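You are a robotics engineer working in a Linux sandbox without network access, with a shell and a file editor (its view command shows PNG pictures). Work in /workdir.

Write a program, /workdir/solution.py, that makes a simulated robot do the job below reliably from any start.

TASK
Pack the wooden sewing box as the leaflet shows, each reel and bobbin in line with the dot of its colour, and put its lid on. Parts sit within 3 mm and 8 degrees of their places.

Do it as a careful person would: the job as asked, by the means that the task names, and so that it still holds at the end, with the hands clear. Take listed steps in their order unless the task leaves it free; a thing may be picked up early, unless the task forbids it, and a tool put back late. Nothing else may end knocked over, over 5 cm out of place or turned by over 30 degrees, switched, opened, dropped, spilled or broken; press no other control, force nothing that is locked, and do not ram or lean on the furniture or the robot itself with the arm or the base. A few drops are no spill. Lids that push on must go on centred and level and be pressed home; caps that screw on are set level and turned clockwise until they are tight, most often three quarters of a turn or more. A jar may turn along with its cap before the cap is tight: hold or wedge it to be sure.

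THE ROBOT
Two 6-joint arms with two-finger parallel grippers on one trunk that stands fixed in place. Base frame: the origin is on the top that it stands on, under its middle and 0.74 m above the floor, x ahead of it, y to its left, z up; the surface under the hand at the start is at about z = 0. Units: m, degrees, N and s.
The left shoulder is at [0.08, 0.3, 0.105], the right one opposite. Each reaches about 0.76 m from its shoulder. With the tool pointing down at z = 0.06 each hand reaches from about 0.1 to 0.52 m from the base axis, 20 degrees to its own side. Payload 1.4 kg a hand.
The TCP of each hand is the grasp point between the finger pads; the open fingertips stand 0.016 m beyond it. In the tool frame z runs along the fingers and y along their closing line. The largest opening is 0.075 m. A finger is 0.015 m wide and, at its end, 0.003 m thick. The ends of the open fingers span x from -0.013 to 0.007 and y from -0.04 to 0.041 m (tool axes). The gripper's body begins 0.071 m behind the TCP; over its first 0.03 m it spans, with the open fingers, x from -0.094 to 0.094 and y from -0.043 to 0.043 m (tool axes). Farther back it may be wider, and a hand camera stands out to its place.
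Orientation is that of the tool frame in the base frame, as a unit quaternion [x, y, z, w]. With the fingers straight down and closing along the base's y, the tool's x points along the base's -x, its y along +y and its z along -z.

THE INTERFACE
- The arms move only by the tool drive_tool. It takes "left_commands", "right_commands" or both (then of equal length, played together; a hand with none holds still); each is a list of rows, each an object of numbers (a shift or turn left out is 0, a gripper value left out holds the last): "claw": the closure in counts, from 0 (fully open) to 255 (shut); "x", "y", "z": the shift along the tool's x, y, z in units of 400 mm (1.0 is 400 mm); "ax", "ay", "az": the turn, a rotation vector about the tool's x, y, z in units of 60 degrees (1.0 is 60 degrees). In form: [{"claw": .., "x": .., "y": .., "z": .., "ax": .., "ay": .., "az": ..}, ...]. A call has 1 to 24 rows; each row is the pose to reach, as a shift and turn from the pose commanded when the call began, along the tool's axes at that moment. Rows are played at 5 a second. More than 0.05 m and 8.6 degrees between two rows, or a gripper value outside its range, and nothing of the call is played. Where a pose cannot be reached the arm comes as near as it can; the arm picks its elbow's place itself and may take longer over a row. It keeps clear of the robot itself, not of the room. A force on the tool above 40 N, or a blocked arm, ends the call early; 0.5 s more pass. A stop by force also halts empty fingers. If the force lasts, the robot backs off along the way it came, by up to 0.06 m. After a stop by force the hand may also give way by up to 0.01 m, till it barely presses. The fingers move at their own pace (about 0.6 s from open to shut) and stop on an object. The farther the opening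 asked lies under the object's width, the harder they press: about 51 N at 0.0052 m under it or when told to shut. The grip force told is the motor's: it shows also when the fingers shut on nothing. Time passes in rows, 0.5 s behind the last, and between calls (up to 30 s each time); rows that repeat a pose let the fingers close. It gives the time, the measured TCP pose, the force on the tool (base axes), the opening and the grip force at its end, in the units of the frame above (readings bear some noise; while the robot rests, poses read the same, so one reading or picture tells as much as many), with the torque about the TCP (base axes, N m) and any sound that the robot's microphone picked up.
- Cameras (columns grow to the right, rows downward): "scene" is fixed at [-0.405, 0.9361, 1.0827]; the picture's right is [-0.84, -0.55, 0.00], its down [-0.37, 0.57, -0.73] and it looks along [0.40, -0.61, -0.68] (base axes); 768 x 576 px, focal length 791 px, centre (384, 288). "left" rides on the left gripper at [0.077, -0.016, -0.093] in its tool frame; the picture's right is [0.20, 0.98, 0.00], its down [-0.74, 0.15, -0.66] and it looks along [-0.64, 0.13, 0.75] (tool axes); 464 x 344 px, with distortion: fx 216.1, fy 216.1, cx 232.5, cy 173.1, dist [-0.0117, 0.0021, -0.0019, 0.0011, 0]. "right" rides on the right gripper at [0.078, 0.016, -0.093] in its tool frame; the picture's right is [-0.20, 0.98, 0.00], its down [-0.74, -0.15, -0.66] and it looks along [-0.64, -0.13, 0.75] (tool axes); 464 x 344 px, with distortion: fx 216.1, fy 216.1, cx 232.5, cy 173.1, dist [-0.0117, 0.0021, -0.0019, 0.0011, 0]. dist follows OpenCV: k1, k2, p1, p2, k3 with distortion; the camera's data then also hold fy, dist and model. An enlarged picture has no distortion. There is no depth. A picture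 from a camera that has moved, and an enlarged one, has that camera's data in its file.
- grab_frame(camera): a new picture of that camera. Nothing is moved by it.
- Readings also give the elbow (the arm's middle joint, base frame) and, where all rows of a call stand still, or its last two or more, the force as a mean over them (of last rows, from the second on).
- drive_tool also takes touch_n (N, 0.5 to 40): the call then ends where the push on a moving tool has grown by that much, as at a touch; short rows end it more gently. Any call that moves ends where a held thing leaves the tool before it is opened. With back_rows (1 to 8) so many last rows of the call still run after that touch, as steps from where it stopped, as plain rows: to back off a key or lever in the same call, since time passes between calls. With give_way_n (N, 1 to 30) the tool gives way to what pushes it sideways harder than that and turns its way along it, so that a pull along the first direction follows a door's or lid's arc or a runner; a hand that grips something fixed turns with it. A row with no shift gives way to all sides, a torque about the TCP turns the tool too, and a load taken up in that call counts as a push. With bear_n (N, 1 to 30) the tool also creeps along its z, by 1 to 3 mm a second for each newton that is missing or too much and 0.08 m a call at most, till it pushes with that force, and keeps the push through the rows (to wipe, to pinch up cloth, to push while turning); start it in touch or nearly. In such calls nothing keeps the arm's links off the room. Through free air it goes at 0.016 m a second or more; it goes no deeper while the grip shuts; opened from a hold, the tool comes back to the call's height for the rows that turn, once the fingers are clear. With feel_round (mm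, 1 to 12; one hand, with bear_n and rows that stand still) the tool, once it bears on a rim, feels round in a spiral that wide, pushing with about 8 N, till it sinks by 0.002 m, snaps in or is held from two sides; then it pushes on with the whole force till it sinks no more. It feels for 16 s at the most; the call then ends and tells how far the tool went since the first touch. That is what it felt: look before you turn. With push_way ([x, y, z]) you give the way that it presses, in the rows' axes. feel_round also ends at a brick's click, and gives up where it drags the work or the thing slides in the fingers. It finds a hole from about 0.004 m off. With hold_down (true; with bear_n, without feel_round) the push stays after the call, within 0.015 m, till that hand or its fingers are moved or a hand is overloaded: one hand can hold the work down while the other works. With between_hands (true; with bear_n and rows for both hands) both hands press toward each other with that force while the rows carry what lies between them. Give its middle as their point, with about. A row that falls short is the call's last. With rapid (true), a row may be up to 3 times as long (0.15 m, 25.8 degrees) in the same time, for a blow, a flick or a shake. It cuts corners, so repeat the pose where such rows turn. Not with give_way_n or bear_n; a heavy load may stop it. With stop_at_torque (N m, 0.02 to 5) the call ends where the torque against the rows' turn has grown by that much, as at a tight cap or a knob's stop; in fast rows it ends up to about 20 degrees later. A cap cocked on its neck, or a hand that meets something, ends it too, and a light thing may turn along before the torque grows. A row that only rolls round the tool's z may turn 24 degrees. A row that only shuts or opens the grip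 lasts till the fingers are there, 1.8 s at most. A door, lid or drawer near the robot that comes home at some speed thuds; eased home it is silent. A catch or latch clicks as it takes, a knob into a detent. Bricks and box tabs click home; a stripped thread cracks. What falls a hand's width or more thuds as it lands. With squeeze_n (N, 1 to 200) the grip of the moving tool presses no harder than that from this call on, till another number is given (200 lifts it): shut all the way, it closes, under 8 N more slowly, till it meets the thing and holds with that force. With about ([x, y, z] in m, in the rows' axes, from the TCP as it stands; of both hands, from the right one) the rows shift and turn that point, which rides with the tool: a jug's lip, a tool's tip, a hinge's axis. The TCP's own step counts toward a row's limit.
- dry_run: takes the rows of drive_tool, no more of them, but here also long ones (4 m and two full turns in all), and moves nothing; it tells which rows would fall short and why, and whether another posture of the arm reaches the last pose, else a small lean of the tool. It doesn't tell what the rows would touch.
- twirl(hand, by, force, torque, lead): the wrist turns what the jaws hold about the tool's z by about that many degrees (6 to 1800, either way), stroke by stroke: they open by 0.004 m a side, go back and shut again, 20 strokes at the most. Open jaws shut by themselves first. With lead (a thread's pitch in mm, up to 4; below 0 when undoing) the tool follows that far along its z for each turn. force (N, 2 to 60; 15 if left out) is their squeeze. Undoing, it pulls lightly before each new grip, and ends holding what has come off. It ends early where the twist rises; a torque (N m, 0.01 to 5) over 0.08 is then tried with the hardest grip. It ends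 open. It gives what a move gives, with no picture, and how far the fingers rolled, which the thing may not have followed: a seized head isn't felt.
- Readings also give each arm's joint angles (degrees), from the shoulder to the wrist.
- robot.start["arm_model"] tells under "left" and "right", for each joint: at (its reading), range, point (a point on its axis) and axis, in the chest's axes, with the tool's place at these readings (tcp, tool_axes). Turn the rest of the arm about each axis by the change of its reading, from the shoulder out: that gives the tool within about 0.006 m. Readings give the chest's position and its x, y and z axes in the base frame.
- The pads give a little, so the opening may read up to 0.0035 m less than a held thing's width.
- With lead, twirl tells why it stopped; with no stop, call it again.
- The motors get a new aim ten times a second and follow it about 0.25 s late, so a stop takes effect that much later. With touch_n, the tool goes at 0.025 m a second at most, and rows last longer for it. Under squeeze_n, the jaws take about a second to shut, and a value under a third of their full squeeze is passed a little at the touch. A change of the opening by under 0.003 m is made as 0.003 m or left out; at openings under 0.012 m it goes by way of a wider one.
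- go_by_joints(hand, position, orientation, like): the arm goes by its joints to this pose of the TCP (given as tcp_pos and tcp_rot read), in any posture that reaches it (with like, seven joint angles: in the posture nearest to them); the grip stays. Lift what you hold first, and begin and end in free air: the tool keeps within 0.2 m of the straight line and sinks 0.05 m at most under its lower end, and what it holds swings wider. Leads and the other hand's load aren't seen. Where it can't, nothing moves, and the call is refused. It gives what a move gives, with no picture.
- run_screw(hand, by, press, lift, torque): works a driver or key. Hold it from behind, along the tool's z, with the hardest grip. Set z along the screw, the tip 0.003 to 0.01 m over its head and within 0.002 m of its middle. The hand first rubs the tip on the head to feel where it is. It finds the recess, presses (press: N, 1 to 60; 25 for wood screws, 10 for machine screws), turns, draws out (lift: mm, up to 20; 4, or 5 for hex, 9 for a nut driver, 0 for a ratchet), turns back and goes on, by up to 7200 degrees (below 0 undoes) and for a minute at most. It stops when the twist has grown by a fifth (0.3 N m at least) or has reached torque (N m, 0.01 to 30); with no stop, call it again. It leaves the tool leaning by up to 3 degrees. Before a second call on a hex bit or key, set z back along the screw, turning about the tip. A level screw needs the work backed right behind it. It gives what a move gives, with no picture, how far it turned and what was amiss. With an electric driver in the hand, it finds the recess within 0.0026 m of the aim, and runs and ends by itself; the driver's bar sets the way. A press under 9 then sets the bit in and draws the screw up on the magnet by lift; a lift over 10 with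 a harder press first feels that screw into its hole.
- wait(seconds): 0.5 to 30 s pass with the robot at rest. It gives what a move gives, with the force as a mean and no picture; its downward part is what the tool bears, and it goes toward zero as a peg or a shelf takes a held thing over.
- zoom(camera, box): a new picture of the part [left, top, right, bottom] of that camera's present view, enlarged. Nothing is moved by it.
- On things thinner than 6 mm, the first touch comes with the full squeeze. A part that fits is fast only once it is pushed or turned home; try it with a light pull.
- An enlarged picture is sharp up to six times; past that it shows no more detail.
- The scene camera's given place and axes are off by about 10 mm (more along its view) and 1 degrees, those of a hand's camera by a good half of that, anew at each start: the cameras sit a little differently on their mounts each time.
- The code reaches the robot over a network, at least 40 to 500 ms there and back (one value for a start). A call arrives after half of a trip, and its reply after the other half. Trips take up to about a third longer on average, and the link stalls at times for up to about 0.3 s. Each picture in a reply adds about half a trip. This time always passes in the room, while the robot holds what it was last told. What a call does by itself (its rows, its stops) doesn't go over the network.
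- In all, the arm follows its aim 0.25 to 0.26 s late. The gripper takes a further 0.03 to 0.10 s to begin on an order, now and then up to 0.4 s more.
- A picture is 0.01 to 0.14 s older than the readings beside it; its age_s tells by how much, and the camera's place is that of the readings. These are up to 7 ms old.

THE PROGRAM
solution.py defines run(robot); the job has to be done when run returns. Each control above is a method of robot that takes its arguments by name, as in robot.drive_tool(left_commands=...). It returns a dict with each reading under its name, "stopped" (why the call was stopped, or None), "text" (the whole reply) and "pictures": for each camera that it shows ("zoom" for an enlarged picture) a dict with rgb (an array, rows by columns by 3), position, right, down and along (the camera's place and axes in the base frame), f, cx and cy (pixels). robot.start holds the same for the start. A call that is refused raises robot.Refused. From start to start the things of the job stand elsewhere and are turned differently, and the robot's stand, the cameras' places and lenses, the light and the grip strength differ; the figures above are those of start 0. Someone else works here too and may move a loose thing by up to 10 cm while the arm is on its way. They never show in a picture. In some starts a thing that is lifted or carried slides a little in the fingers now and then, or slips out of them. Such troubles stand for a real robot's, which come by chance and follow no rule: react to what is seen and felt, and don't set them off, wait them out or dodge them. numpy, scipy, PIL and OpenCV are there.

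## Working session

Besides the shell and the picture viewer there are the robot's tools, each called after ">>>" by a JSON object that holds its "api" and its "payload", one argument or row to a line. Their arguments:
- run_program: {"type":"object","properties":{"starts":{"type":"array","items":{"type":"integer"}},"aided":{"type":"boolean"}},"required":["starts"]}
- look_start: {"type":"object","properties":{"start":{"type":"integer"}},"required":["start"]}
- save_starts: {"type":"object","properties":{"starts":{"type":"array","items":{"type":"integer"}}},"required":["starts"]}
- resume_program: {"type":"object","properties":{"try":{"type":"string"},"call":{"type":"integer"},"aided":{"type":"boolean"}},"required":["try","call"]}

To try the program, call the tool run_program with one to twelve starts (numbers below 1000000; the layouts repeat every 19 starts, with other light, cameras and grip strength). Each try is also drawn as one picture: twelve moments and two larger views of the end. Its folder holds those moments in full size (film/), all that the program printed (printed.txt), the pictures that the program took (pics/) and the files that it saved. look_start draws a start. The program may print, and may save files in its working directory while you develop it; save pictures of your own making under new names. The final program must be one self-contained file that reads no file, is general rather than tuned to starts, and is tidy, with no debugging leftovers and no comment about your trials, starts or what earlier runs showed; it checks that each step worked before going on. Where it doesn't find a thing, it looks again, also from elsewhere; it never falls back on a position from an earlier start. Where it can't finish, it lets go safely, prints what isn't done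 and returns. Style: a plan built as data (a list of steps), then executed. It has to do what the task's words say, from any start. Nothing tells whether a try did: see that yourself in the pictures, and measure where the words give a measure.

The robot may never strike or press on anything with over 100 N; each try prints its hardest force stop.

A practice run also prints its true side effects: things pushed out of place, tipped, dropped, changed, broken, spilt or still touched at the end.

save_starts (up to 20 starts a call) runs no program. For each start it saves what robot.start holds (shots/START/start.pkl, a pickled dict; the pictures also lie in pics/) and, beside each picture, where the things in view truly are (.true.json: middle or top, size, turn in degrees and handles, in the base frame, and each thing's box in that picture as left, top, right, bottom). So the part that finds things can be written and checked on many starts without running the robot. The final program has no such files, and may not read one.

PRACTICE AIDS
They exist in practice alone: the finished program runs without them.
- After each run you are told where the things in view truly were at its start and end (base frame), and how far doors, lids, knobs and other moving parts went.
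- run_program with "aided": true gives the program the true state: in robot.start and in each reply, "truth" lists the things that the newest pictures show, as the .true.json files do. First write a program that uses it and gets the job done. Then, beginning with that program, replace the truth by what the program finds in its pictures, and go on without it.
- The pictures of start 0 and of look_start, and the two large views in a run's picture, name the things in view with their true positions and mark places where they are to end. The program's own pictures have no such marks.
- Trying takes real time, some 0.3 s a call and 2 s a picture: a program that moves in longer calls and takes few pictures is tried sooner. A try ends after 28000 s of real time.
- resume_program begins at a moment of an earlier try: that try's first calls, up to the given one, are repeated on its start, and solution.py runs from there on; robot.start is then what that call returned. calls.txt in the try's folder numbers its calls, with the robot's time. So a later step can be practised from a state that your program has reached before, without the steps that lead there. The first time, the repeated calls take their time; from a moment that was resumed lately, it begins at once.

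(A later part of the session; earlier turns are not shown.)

```bash
cd /workdir && ls -la . mod src && cat mod/geometry.py
```

```text
.:
total 267012
drwxr-xr-x 11 agent agent      4096 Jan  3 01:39 .
drwxr-xr-x 22 root  root       4096 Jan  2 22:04 ..
drwxr-xr-x  2 agent agent      4096 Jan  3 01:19 __pycache__
-rw-r--r--  1 agent agent       780 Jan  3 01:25 boardfit.pkl
-rw-r--r--  1 agent agent      7031 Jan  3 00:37 boxfit.pkl
-rw-r--r--  1 agent agent      7115 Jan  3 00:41 boxfit2.pkl
-rw-r--r--  1 agent agent      1716 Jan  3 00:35 boxm.py
-rw-r--r--  1 agent agent      3364 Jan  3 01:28 colstats.py
-rw-r--r--  1 agent agent      1787 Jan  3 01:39 dv.py
-rw-r--r--  1 agent agent       885 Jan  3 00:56 fing.pkl
-rw-r--r--  1 agent agent       740 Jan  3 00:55 fingm.py
drwxr-xr-x  2 agent agent      4096 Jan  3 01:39 mod
drwxr-xr-x  3 agent agent      4096 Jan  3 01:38 old
-rw-r--r--  1 agent agent 273294182 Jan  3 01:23 partdata.pkl
-rw-r--r--  1 agent agent      1873 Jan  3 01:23 partm.py
drwxr-xr-x  2 agent agent      4096 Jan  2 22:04 pics
-rw-r--r--  1 agent agent      2046 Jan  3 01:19 probe_survey.py
drwxr-xr-x 15 agent agent      4096 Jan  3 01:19 runs
drwxr-xr-x 21 agent agent      4096 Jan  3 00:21 shots
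-rw-r--r--  1 agent agent      2597 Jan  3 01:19 solution.py
drwxr-xr-x  3 agent agent      4096 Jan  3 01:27 src
drwxr-xr-x  3 agent agent      4096 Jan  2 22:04 start0
-rw-r--r--  1 agent agent      1962 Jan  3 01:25 statm.py
-rw-r--r--  1 agent agent       763 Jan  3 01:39 t.py
-rw-r--r--  1 agent agent      2189 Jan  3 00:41 t2.py
-rw-r--r--  1 agent agent      3200 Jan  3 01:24 truecam.pkl
drwxr-xr-x  2 agent agent      4096 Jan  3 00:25 v

mod:
total 52
drwxr-xr-x  2 agent agent  4096 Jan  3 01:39 .
drwxr-xr-x 11 agent agent  4096 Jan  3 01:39 ..
-rw-r--r--  1 agent agent  4876 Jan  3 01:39 geometry.py
-rw-r--r--  1 agent agent 12734 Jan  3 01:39 shapes.py
-rw-r--r--  1 agent agent 17473 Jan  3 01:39 vision.py

src:
total 44
drwxr-xr-x  3 agent agent  4096 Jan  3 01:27 .
drwxr-xr-x 11 agent agent  4096 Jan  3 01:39 ..
drwxr-xr-x  2 agent agent  4096 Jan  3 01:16 __pycache__
-rw-r--r--  1 agent agent  1868 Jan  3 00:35 ba.py
-rw-r--r--  1 agent agent  1576 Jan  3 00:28 dev.py
-rw-r--r--  1 agent agent  1742 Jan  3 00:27 kin.py
-rw-r--r--  1 agent agent 15893 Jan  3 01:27 vis.py
-rw-r--r--  1 agent agent  1093 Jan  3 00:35 vw.py
import functools
import itertools

import cv2
import numpy as np
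from scipy.spatial import ConvexHull
from scipy.spatial.transform import Rotation

# ---------------------------------------------------------------- geometry

MM, DEG = 0.001, np.pi / 180
X, Y, Z = range(3)


def turn(axis, angle):
    """Poses turned about one axis; like shift, inv and apply it takes whole arrays."""
    T, i, j = np.tile(np.eye(4), (*np.shape(angle), 1, 1)), (axis + 1) % 3, (axis + 2) % 3
    T[..., i, i] = T[..., j, j] = np.cos(angle)
    T[..., j, i], T[..., i, j] = np.sin(angle), -np.sin(angle)
    return T


def shift(x=0.0, y=0.0, z=0.0):
    T = np.tile(np.eye(4), (*np.broadcast(x, y, z).shape, 1, 1))
    T[..., X, 3], T[..., Y, 3], T[..., Z, 3] = x, y, z
    return T


def pose(rotation, position):
    T = shift(*np.transpose(position))
    T[..., :3, :3] = rotation.as_matrix()
    return T


def inv(T):
    return np.linalg.inv(T)


def apply(T, points):
    points = np.asarray(points)
    return points @ np.swapaxes(T[..., :3, :3], -1, -2) + (T[..., None, :3, 3] if points.ndim > 1 else T[..., :3, 3])


def length(v):
    return np.linalg.norm(v, axis=-1)


def unit(v):
    return v / (length(v)[..., None] + 1e-12)


def angle_between(a, b):
    return np.arccos(np.clip((a * b).sum(-1), -1, 1))


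def twist(d, pivot):
    """The motion that shifts by d[:3] and turns by the rotation vector d[3:] about pivot."""
    return pose(Rotation.from_rotvec(d[..., 3:]), d[..., :3] + pivot) @ shift(*np.negative(pivot))


def untwist(T, pivot):
    return np.concatenate([apply(T, pivot) - pivot, Rotation.from_matrix(T[..., :3, :3]).as_rotvec()], -1)


def spread(mm, degrees):
    """The covariance of a twist."""
    return np.diag(np.r_[np.broadcast_to(mm, 3) * MM, np.broadcast_to(degrees, 3) * DEG] ** 2)


# ---------------------------------------------------------------- the arms' build

SIDE = {'left': 1, 'right': -1}
SHOULDER = {hand: np.array([0.06, 0.3 * side, 0.105]) for hand, side in SIDE.items()}
LOWEST, HIGHEST = np.array([[-148, -88, 2, -88, -88, -118], [148, 118, 175, 88, 88, 118]]) * DEG
UPPER_ARM, FOREARM, FOREARM_RISE, WRIST = 0.264, 0.245, 0.06, 0.074
FLANGE = shift(0.1663, 0, -0.044) @ turn(Y, 90 * DEG)
LINKS = ((np.eye(4), Z), (shift(0.02), Y), (shift(z=UPPER_ARM) @ turn(Y, -90 * DEG), Y),
         (shift(FOREARM, 0, FOREARM_RISE), Y), (shift(WRIST), Z), (np.eye(4), X))
# Balls that enclose an arm: link, x, y, z, radius (mm). Link 6 is the tool.
BALLS = np.array([(0, 0, 0, -70, 48), (0, 12, 0, -10, 55), *((1, 0, 0, z, 40) for z in range(50, 240, 30)), (1, 0, 0, 264, 62),
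                  (2, 10, 0, 45, 64), (2, 55, 0, 55, 58), *((2, x, 0, 60, 38) for x in range(95, 220, 30)), (2, 245, 0, 60, 52),
                  (3, 35, 0, 40, 48), (3, 74, 0, 60, 46), (4, 10, 0, 0, 42), (5, 55, 0, 0, 42), (6, -44, 0, -80, 55),
                  *((6, x, y, -68, 32) for x in (-72, -38, -4) for y in (-45, 45)), (6, -10, 27, -20, 38), (6, -10, -27, -20, 38),
                  (6, 20, 0, -118, 28), (6, 52, 0, -110, 26), (6, 83, 0, -100, 34)])
POLE = np.array([(-0.365 * (z - 0.1), 0, z, 0.024) for z in np.arange(0.16, 0.66, 0.02)])


def link_poses(hand, q):
    poses, T = [], shift(*SHOULDER[hand])
    for i, (offset, axis) in enumerate(LINKS):
        T = T @ offset @ turn(axis, q[..., i])
        poses.append(T)
    return np.stack([*poses, T @ FLANGE], -3)


def forward(hand, q):
    return link_poses(hand, q)[..., -1, :, :]


def arm_balls(hand, q):
    T = link_poses(hand, q)[..., BALLS[:, 0], :3, :]
    centres = (T[..., :3] @ (BALLS[:, 1:4, None] * MM))[..., 0] + T[..., 3]
    return np.concatenate([centres, np.broadcast_to(BALLS[:, 4:] * MM, (*centres.shape[:-1], 1))], -1)


def inverse(hand, T):
    """The joint angles for tool poses; out of reach, the elbow's angle lies beyond its range."""
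    T = shift(*-SHOULDER[hand]) @ T @ inv(FLANGE)
    base = np.arctan2(T[..., Y, 3], T[..., X, 3])
    T = turn(Z, -base) @ T
    pitch = np.arctan2(-T[..., Z, X], T[..., X, X])
    out, up = T[..., X, 3] - 0.02 - WRIST * np.cos(pitch), T[..., Z, 3] + WRIST * np.sin(pitch)
    fore = np.hypot(FOREARM, FOREARM_RISE)
    cosine = (out ** 2 + up ** 2 - UPPER_ARM ** 2 - fore ** 2) / (2 * UPPER_ARM * fore)
    bend = np.arccos(np.clip(cosine, -1, 1))
    shoulder = np.arctan2(out, up) - np.arctan2(fore * np.sin(bend), UPPER_ARM + fore * np.cos(bend))
    elbow = bend + np.arctan2(FOREARM_RISE, FOREARM)
    return np.stack([base, shoulder, np.where(cosine < 1, elbow, -1.0), pitch - shoulder - elbow + np.pi / 2,
                     np.arcsin(np.clip(T[..., Y, X], -1, 1)), np.arctan2(-T[..., Y, Z], T[..., Y, Y])], -1)


def joint_room(q):
    """How far the joints are from their stops, and the elbow from being stretched."""
    return np.minimum(np.minimum(q - LOWEST, HIGHEST - q).min(-1), (q[..., 2] - 28 * DEG) / 2)
```

```bash
cd /workdir && cat mod/shapes.py
```

```text
from geometry import *

# ---------------------------------------------------------------- shapes

PAINT = dict(wall=(165, 110, 70), beech=(228, 195, 145), felt=(52, 70, 70), table=(195, 195, 195), board=(150, 110, 80),
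             lid=(195, 135, 85), white=(235, 235, 235), black=(50, 50, 55), red=(200, 55, 55), blue=(65, 105, 205),
             yellow=(225, 190, 50), pink=(240, 155, 200), green=(65, 140, 85), purple=(125, 70, 190), brass=(215, 145, 30),
             gold=(235, 190, 80), chalk=(150, 190, 245), steel=(200, 190, 185), grip=(55, 55, 58), bore=(70, 55, 40),
             plate=(85, 85, 92), foot=(140, 140, 142), paper=(240, 240, 240), ink=(110, 65, 35))
PAINTS, RGB = list(PAINT), np.array(list(PAINT.values()), float)
THREADS = ('white', 'black', 'red', 'blue', 'yellow')


class Shape:
    """A rigid thing made of blocks (x0, x1, y0, y1, z0, z1, paint), upright rounds (x, y, z0, z1, r0, r1, bore, paint)
    and wedges (four corners, the four corners that they are joined to, paint), all in mm."""

    def __init__(self, blocks=(), rounds=(), wedges=(), pitch=2.0):
        self.blocks = np.sort(np.array([b[:6] for b in blocks], float).reshape(-1, 3, 2)) * MM
        self.rounds = np.array([r[:7] for r in rounds], float).reshape(-1, 7) * MM
        self.paints = np.array([PAINTS.index(s[-1]) for s in (*blocks, *rounds, *wedges)])
        self.hulls, self.wedges, lines, circles, flanks = [], [], [], [], []
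        for b in self.blocks:
            corners = np.array(list(itertools.product(*b)))
            self.hulls.append(corners)
            lines += [(corners[i], corners[i | bit]) for i in range(8) for bit in (1, 2, 4) if not i & bit]
        for x, y, z0, z1, r0, r1, bore in self.rounds:
            a = np.arange(16) * np.pi / 8
            self.hulls.append(np.vstack([np.c_[x + r * np.cos(a), y + r * np.sin(a), z + 0 * a] for z, r in ((z0, r0), (z1, r1))]))
            circles += [(x, y, round(z, 3 if z1 - z0 < 0.3 * MM else 6), r) for z, r in ((z0, r0), (z1, r1), (z0, bore), (z1, bore)) if r > 0]
            n = round((z1 - z0) / MM / pitch * 1.5)
            flanks += [(x, y, z0 + t * (z1 - z0), r0 + t * (r1 - r0), (r1 - r0) / (z1 - z0)) for t in (np.arange(n) + 0.5) / max(n, 1)]
        for a, b, _ in wedges:
            a, b = np.array(a) * MM, np.array(b) * MM
            self.hulls.append(np.vstack([a, b]))
            self.wedges.append(ConvexHull(self.hulls[-1]).equations)
            lines += [*zip(a, b), *zip(a, np.roll(a, 1, 0))]
        points, ways = [], []
        for p, q in lines:
            n = int(np.clip(length(q - p) / MM / pitch + 0.4, 1, 60))
            points.append(p + (q - p) * (np.arange(n)[:, None] + 0.5) / n)
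            ways.append(np.tile(unit(q - p), (n, 1)))
        for x, y, z, r in sorted(set(circles)):
            a = np.linspace(0, 2 * np.pi, max(10, round(2 * np.pi * r / MM / pitch)), endpoint=False)
            points.append(np.c_[x + r * np.cos(a), y + r * np.sin(a), z + 0 * a])
            ways.append(np.c_[-np.sin(a), np.cos(a), 0 * a])
        self.points, self.ways, self.flanks = np.vstack(points), np.vstack(ways), np.array(flanks).reshape(-1, 5)
        self.lo, self.hi = self.points.min(0), self.points.max(0)
        self.centre = (self.lo + self.hi) / 2
        self.radius = length(np.vstack(self.hulls) - self.centre).max()
        self.corners = np.array(list(itertools.product(*zip(self.lo, self.hi))))

    def edges(self, eye):
        """Points on the creases and on the outline as seen from eye, and the edges' directions there."""
        x, y, z, r, slope = self.flanks.T
        half = np.arccos(np.clip((r + slope * (eye[Z] - z)) / (np.hypot(eye[X] - x, eye[Y] - y) + 1e-9), -1, 1))
        points, ways = [self.points], [self.ways]
        for a in np.arctan2(eye[Y] - y, eye[X] - x) + np.array([half, -half]):
            points.append(np.c_[x + r * np.cos(a), y + r * np.sin(a), z])
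            ways.append(unit(np.c_[slope * np.cos(a), slope * np.sin(a), np.ones(len(a))]))
        return np.vstack(points), np.vstack(ways)

    def hit(self, eye, rays):
        """Distance, normal and paint where each ray first meets the shape."""
        rays = np.where(np.abs(rays) < 1e-9, 1e-9, rays)
        depth, normal, paint = np.full(len(rays), np.inf), np.zeros(rays.shape), np.zeros(len(rays), int)
        paints = iter(self.paints)
        for b, colour in zip(self.blocks, paints):
            t0, t1 = (b[:, :1] - eye[:, None]) / rays.T, (b[:, 1:] - eye[:, None]) / rays.T
            near = np.minimum(t0, t1)
            t = np.maximum.reduce(list(near))
            j = np.flatnonzero((t < np.minimum.reduce(list(np.maximum(t0, t1)))) & (t > 0) & (t < depth))
            depth[j], normal[j], paint[j] = t[j], -np.sign(rays[j]) * np.eye(3)[near[:, j].argmax(0)], colour
        for (x, y, z0, z1, r0, r1, bore), colour in zip(self.rounds, paints):
            o, half, slope = eye - (x, y, (z0 + z1) / 2), (z1 - z0) / 2, (r1 - r0) / (z1 - z0)
            j = np.flatnonzero(o @ o - (rays @ o) ** 2 < max(r0, r1) ** 2 + half ** 2)
            if not len(j):
                continue
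            D, up = rays[j], 1 if o[Z] > 0 else -1
            t = (up * half - o[Z]) / D[:, Z]
            rho = length(o[:2] + t[:, None] * D[:, :2])
            faces = [(t, (rho >= bore) & (rho < (r1 if up > 0 else r0)), np.tile((0.0, 0.0, up), (len(j), 1)), colour)]
            walls = [((r0 + r1) / 2 + slope * o[Z], slope, -1, colour), (bore, 0, 1, PAINTS.index('bore') if bore < 7 * MM else colour)]
            for r, k, root, coat in walls[:1 + (bore > 0)]:
                a, b = D[:, X] ** 2 + D[:, Y] ** 2 - (k * D[:, Z]) ** 2, D[:, :2] @ o[:2] - r * k * D[:, Z]
                square = b * b - a * (o[:2] @ o[:2] - r * r)
                t = (root * np.sqrt(np.abs(square)) - b) / (a + 1e-18)
                P = o + t[:, None] * D
                faces.append((t, (square > 0) & (np.abs(P[:, Z]) < half), np.c_[-root * P[:, :2], -k * length(P[:, :2])], coat))
            for t, met, N, coat in faces:
                met &= (t > 0) & (t < depth[j])
                depth[j[met]], normal[j[met]], paint[j[met]] = t[met], unit(N[met]), coat
        for planes, colour in zip(self.wedges, paints):
            slope = planes[:, :3] @ rays.T
            t = -(planes[:, :3] @ eye + planes[:, 3])[:, None] / np.where(np.abs(slope) < 1e-9, 1e-9, slope)
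            near = np.where(slope < 0, t, 0).max(0)
            j = np.flatnonzero((near < np.where(slope < 0, np.inf, t).min(0)) & (near > 0) & (near < depth))
            depth[j], normal[j], paint[j] = near[j], 0, colour
        return depth, normal, paint


class Body:
    def __init__(self, shape, T):
        self.shape, self.T = shape, T

    @property
    def centre(self):
        return apply(self.T, self.shape.centre)

    @property
    def corners(self):
        return apply(self.T, self.shape.corners)


def cast(eye, rays, bodies):
    """What each ray meets first: the distance, which body, its paint and the colour that it should show."""
    n = len(rays)
    depth, who, paint, light = np.full(n, 9.0), np.full(n, -1), np.full(n, PAINTS.index('foot')), np.ones(n)
    for i, body in enumerate(bodies):
        o = eye - body.centre
        j = np.flatnonzero(o @ o - (rays @ o) ** 2 < body.shape.radius ** 2)
        if len(j):
            t, normal, coat = body.shape.hit(apply(inv(body.T), eye), rays[j] @ body.T[:3, :3])
            near = t < depth[j]
            j = j[near]
            depth[j], who[j], paint[j] = t[near], i, coat[near]
            light[j] = 0.5 + 0.5 * np.clip(normal[near] @ body.T[Z, :3], -0.3, 1)
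    return depth, who, paint, RGB[paint] * light[:, None]


def frame(x, y, z0, z1, inner, outer, paint):
    """Four walls round a rectangle; inner and outer are half sizes."""
    return [block for s in (-1, 1) for block in (
        (x - outer[0], x + outer[0], y + s * inner[1], y + s * outer[1], z0, z1, paint),
        (x + s * inner[0], x + s * outer[0], y - inner[1], y + inner[1], z0, z1, paint))]


def lathe(*rounds):
    return Shape(rounds=[(0, 0, *r) for r in rounds], pitch=1.2)


QUARTERS = list(itertools.product((-1, 1), repeat=2))
FLOOR, SHELF, RIM = 8.6, 32.1, 68
COLUMNS, DOT_ROW = [-108 + 37 * i for i in range(5)], -41


@functools.cache
def box_shape(dots=()):
    blocks = [*frame(0, 0, 0, RIM, (130.2, 87.1), (138, 95), 'wall'), (-130.2, 130.2, -87.1, 87.1, 1, FLOOR, 'felt'),
              (-130.2, 56, -87.1, -36.2, FLOOR, SHELF, 'beech'), *frame(100, -62, FLOOR, 22, (20.7, 4.7), (23.9, 7.9), 'beech'),
              *((64 + 3.25 * s, 64 + 6.7 * s, 82.3 * t, 87.1 * t, FLOOR, 54.7, 'wall') for s, t in QUARTERS)]
    rounds = [(-34, -2, FLOOR, 14.25, 27.7, 27.7, 24.6, 'beech'), (100, 52, FLOOR, 16.2, 23.7, 23.7, 20.55, 'beech'),
              (100, -26, FLOOR, 24.2, 11.6, 11.6, 8.45, 'beech'), (100, 6, FLOOR, 26.6, 8.5, 8.5, 0, 'beech'),
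              (100, 6, 26.6, 35.5, 5.7, 5.7, 0, 'beech'), (100, 6, 35.5, 38.6, 5.7, 2.8, 0, 'beech')]
    for x in COLUMNS:
        rounds += [(x, 50, FLOOR, 33, 3.3, 3.3, 0, 'beech'), (x, 50, 33, 34.7, 3.3, 1.9, 0, 'beech'),
                   (x, -56, SHELF, 40.3, 2.55, 2.55, 0, 'beech'), (x, -56, 40.3, 41.3, 2.55, 1.3, 0, 'beech')]
    return Shape(blocks, rounds + [(x, DOT_ROW, SHELF, SHELF + 0.2, 4.4, 4.4, 0, dot) for x, dot in zip(COLUMNS, dots)])


TRAY = [(-139.9, 139.9, -119.8, 119.8, 0, 6, 'board'), *((135.4 * s, 139.9 * s, -119.8, 119.8, 6, 9.6, 'board') for s in (-1, 1))]
LID_BOARD = Shape(TRAY)
BOARD = Shape([*TRAY, *frame(9.9, 93.1, 6, 19.7, (4.7, 20.8), (8, 23.9), 'beech'),
               *((122 + 3.2 * s, 122 + 9 * s, 54.2 * t, 65.8 * t, 6, 19.5, 'beech') for s, t in QUARTERS)],
              [(9.9, 31.1, 6, 18, 11.9, 11.9, 8.8, 'beech'),
               *((x, y, 6, 11.5, 2.1, 2.1, 0, 'beech') for x, y in ((-110, 31), (-110, -31), (-110, -93), (-50, 31), (-50, -93)))])
LEAFLET = Shape([*((x, x + 27, -210, 210, -2, 0, 'paper') for x in range(0, 297, 27)), (14, 81, -186, -86, 0, 0.2, 'ink')], pitch=4)
TABLE = Body(Shape([(-55, 800, -900, 1200, -30, 0, 'table')], pitch=100), np.eye(4))
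STAND = Body(Shape([(24.6, 94.8, 200.7 * s, 400 * s, 0, 2, 'plate') for s in (-1, 1)], [(0, 0, 0, 44, 50, 50, 0, 'foot')]), np.eye(4))
POSTS = Body(Shape(rounds=[(0, 0, 44, 68, 43, 43, 0, 'grip'), (0, 0, 68, 108, 34, 30, 0, 'grip'), (-10, 0, 108, 175, 26, 26, 0, 'grip'),
                           *((60, 300 * s, 2, 140, 42, 42, 0, 'grip') for s in (-1, 1))]), np.eye(4))

# A finger's sections along the tool's z: z, back, front, thickness (mm).
FINGER = np.array([(16, -5.2, 4.6, 1.1), (13.4, -8.5, 7.1, 2.1), (-6.7, -24.2, 7, 5.3), (-20, -31.6, 7.8, 8.8),
                   (-42, -45.1, 9, 17.3), (-53, -60, 10, 22.5), (-61, -88, 11, 27.5), (-72, -88, 11, 27.5)])
PALM = Shape([(-94, 8, -43, 43, -95, -70, 'grip')], pitch=20)


@functools.cache
def finger_shape(side, sections=len(FINGER)):
    rings = [[(back, 0, z), (front, 0, z), (front, side * thick, z), (back + 0.3 * thick, 0.7 * side * thick, z)]
             for z, back, front, thick in FINGER[:sections]]
    return Shape(wedges=[(a, b, 'grip') for a, b in zip(rings, rings[1:])], pitch=1.0)


def fingers(tool, opening, sections=len(FINGER)):
    return [Body(finger_shape(side, sections), tool @ shift(y=side * opening / 2)) for side in (-1, 1)]


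def reel_shape(thread):
    return lathe((0, 1, 14, 15, 4, 'beech'), (1, 3, 15, 15, 4, 'beech'), (3, 41, 13.8, 13.8, 4, thread), (41, 43, 15, 15, 4, 'beech'),
                 (43, 44, 15, 14, 4, 'beech'), (44, 44.1, 12.4, 12.4, 4.7, thread), (-0.1, 0, 12.4, 12.4, 4.7, thread))


def bobbin_shape(thread):
    return lathe((0, 1.2, 10, 10, 3, thread), (1.2, 10.8, 9, 9, 3, thread), (10.8, 12, 10, 10, 3, thread))


DOME = [(21 + 19 * np.sin(a), 19.3 * np.cos(a)) for a in np.array([0, 22, 44, 66, 88]) * DEG]
CUSHION = lathe((0, 22, 20, 20, 0, 'beech'), *((z0, z1, r0, r1, 0, 'green') for (z0, r0), (z1, r1) in zip(DOME, DOME[1:])))
TAPE = lathe((0, 1.5, 22.3, 24, 0, 'pink'), (1.5, 16.5, 24, 24, 0, 'pink'), (16.5, 18, 24, 22.3, 0, 'pink'), (18, 18.1, 7.2, 7.2, 0, 'white'))
TUBE = lathe((0, 1, 7, 8, 0, 'purple'), (1, 24, 8, 8, 0, 'purple'), (24, 28, 8, 8, 0, 'steel'), (28, 51, 8, 8, 0, 'purple'),
             (51, 52, 8, 7, 0, 'purple'))
THIMBLE = lathe((0, 1.5, 9, 9, 6.5, 'brass'), (1.5, 4, 9, 8.2, 6.5, 'brass'), (4, 16, 8.2, 7.4, 6.5, 'brass'), (16, 21, 7.4, 6, 0, 'brass'),
                (21, 22, 6, 0.1, 0, 'gold'))
CHALK = Shape([(-19.8, 19.8, -3.8, 3.8, 0, 39.8, 'chalk')], pitch=1.0)
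DIVIDER = Shape([(-86.4, 86.4, -2.4, 2.4, 0, 50, 'beech')], pitch=1.5)
LID = Shape([(-129, 129, -86, 86, 0, 6, 'beech'), (-138, 138, -95, 95, 6, 12, 'lid'), (-30, 30, -8, 8, 12, 36, 'beech')])
```

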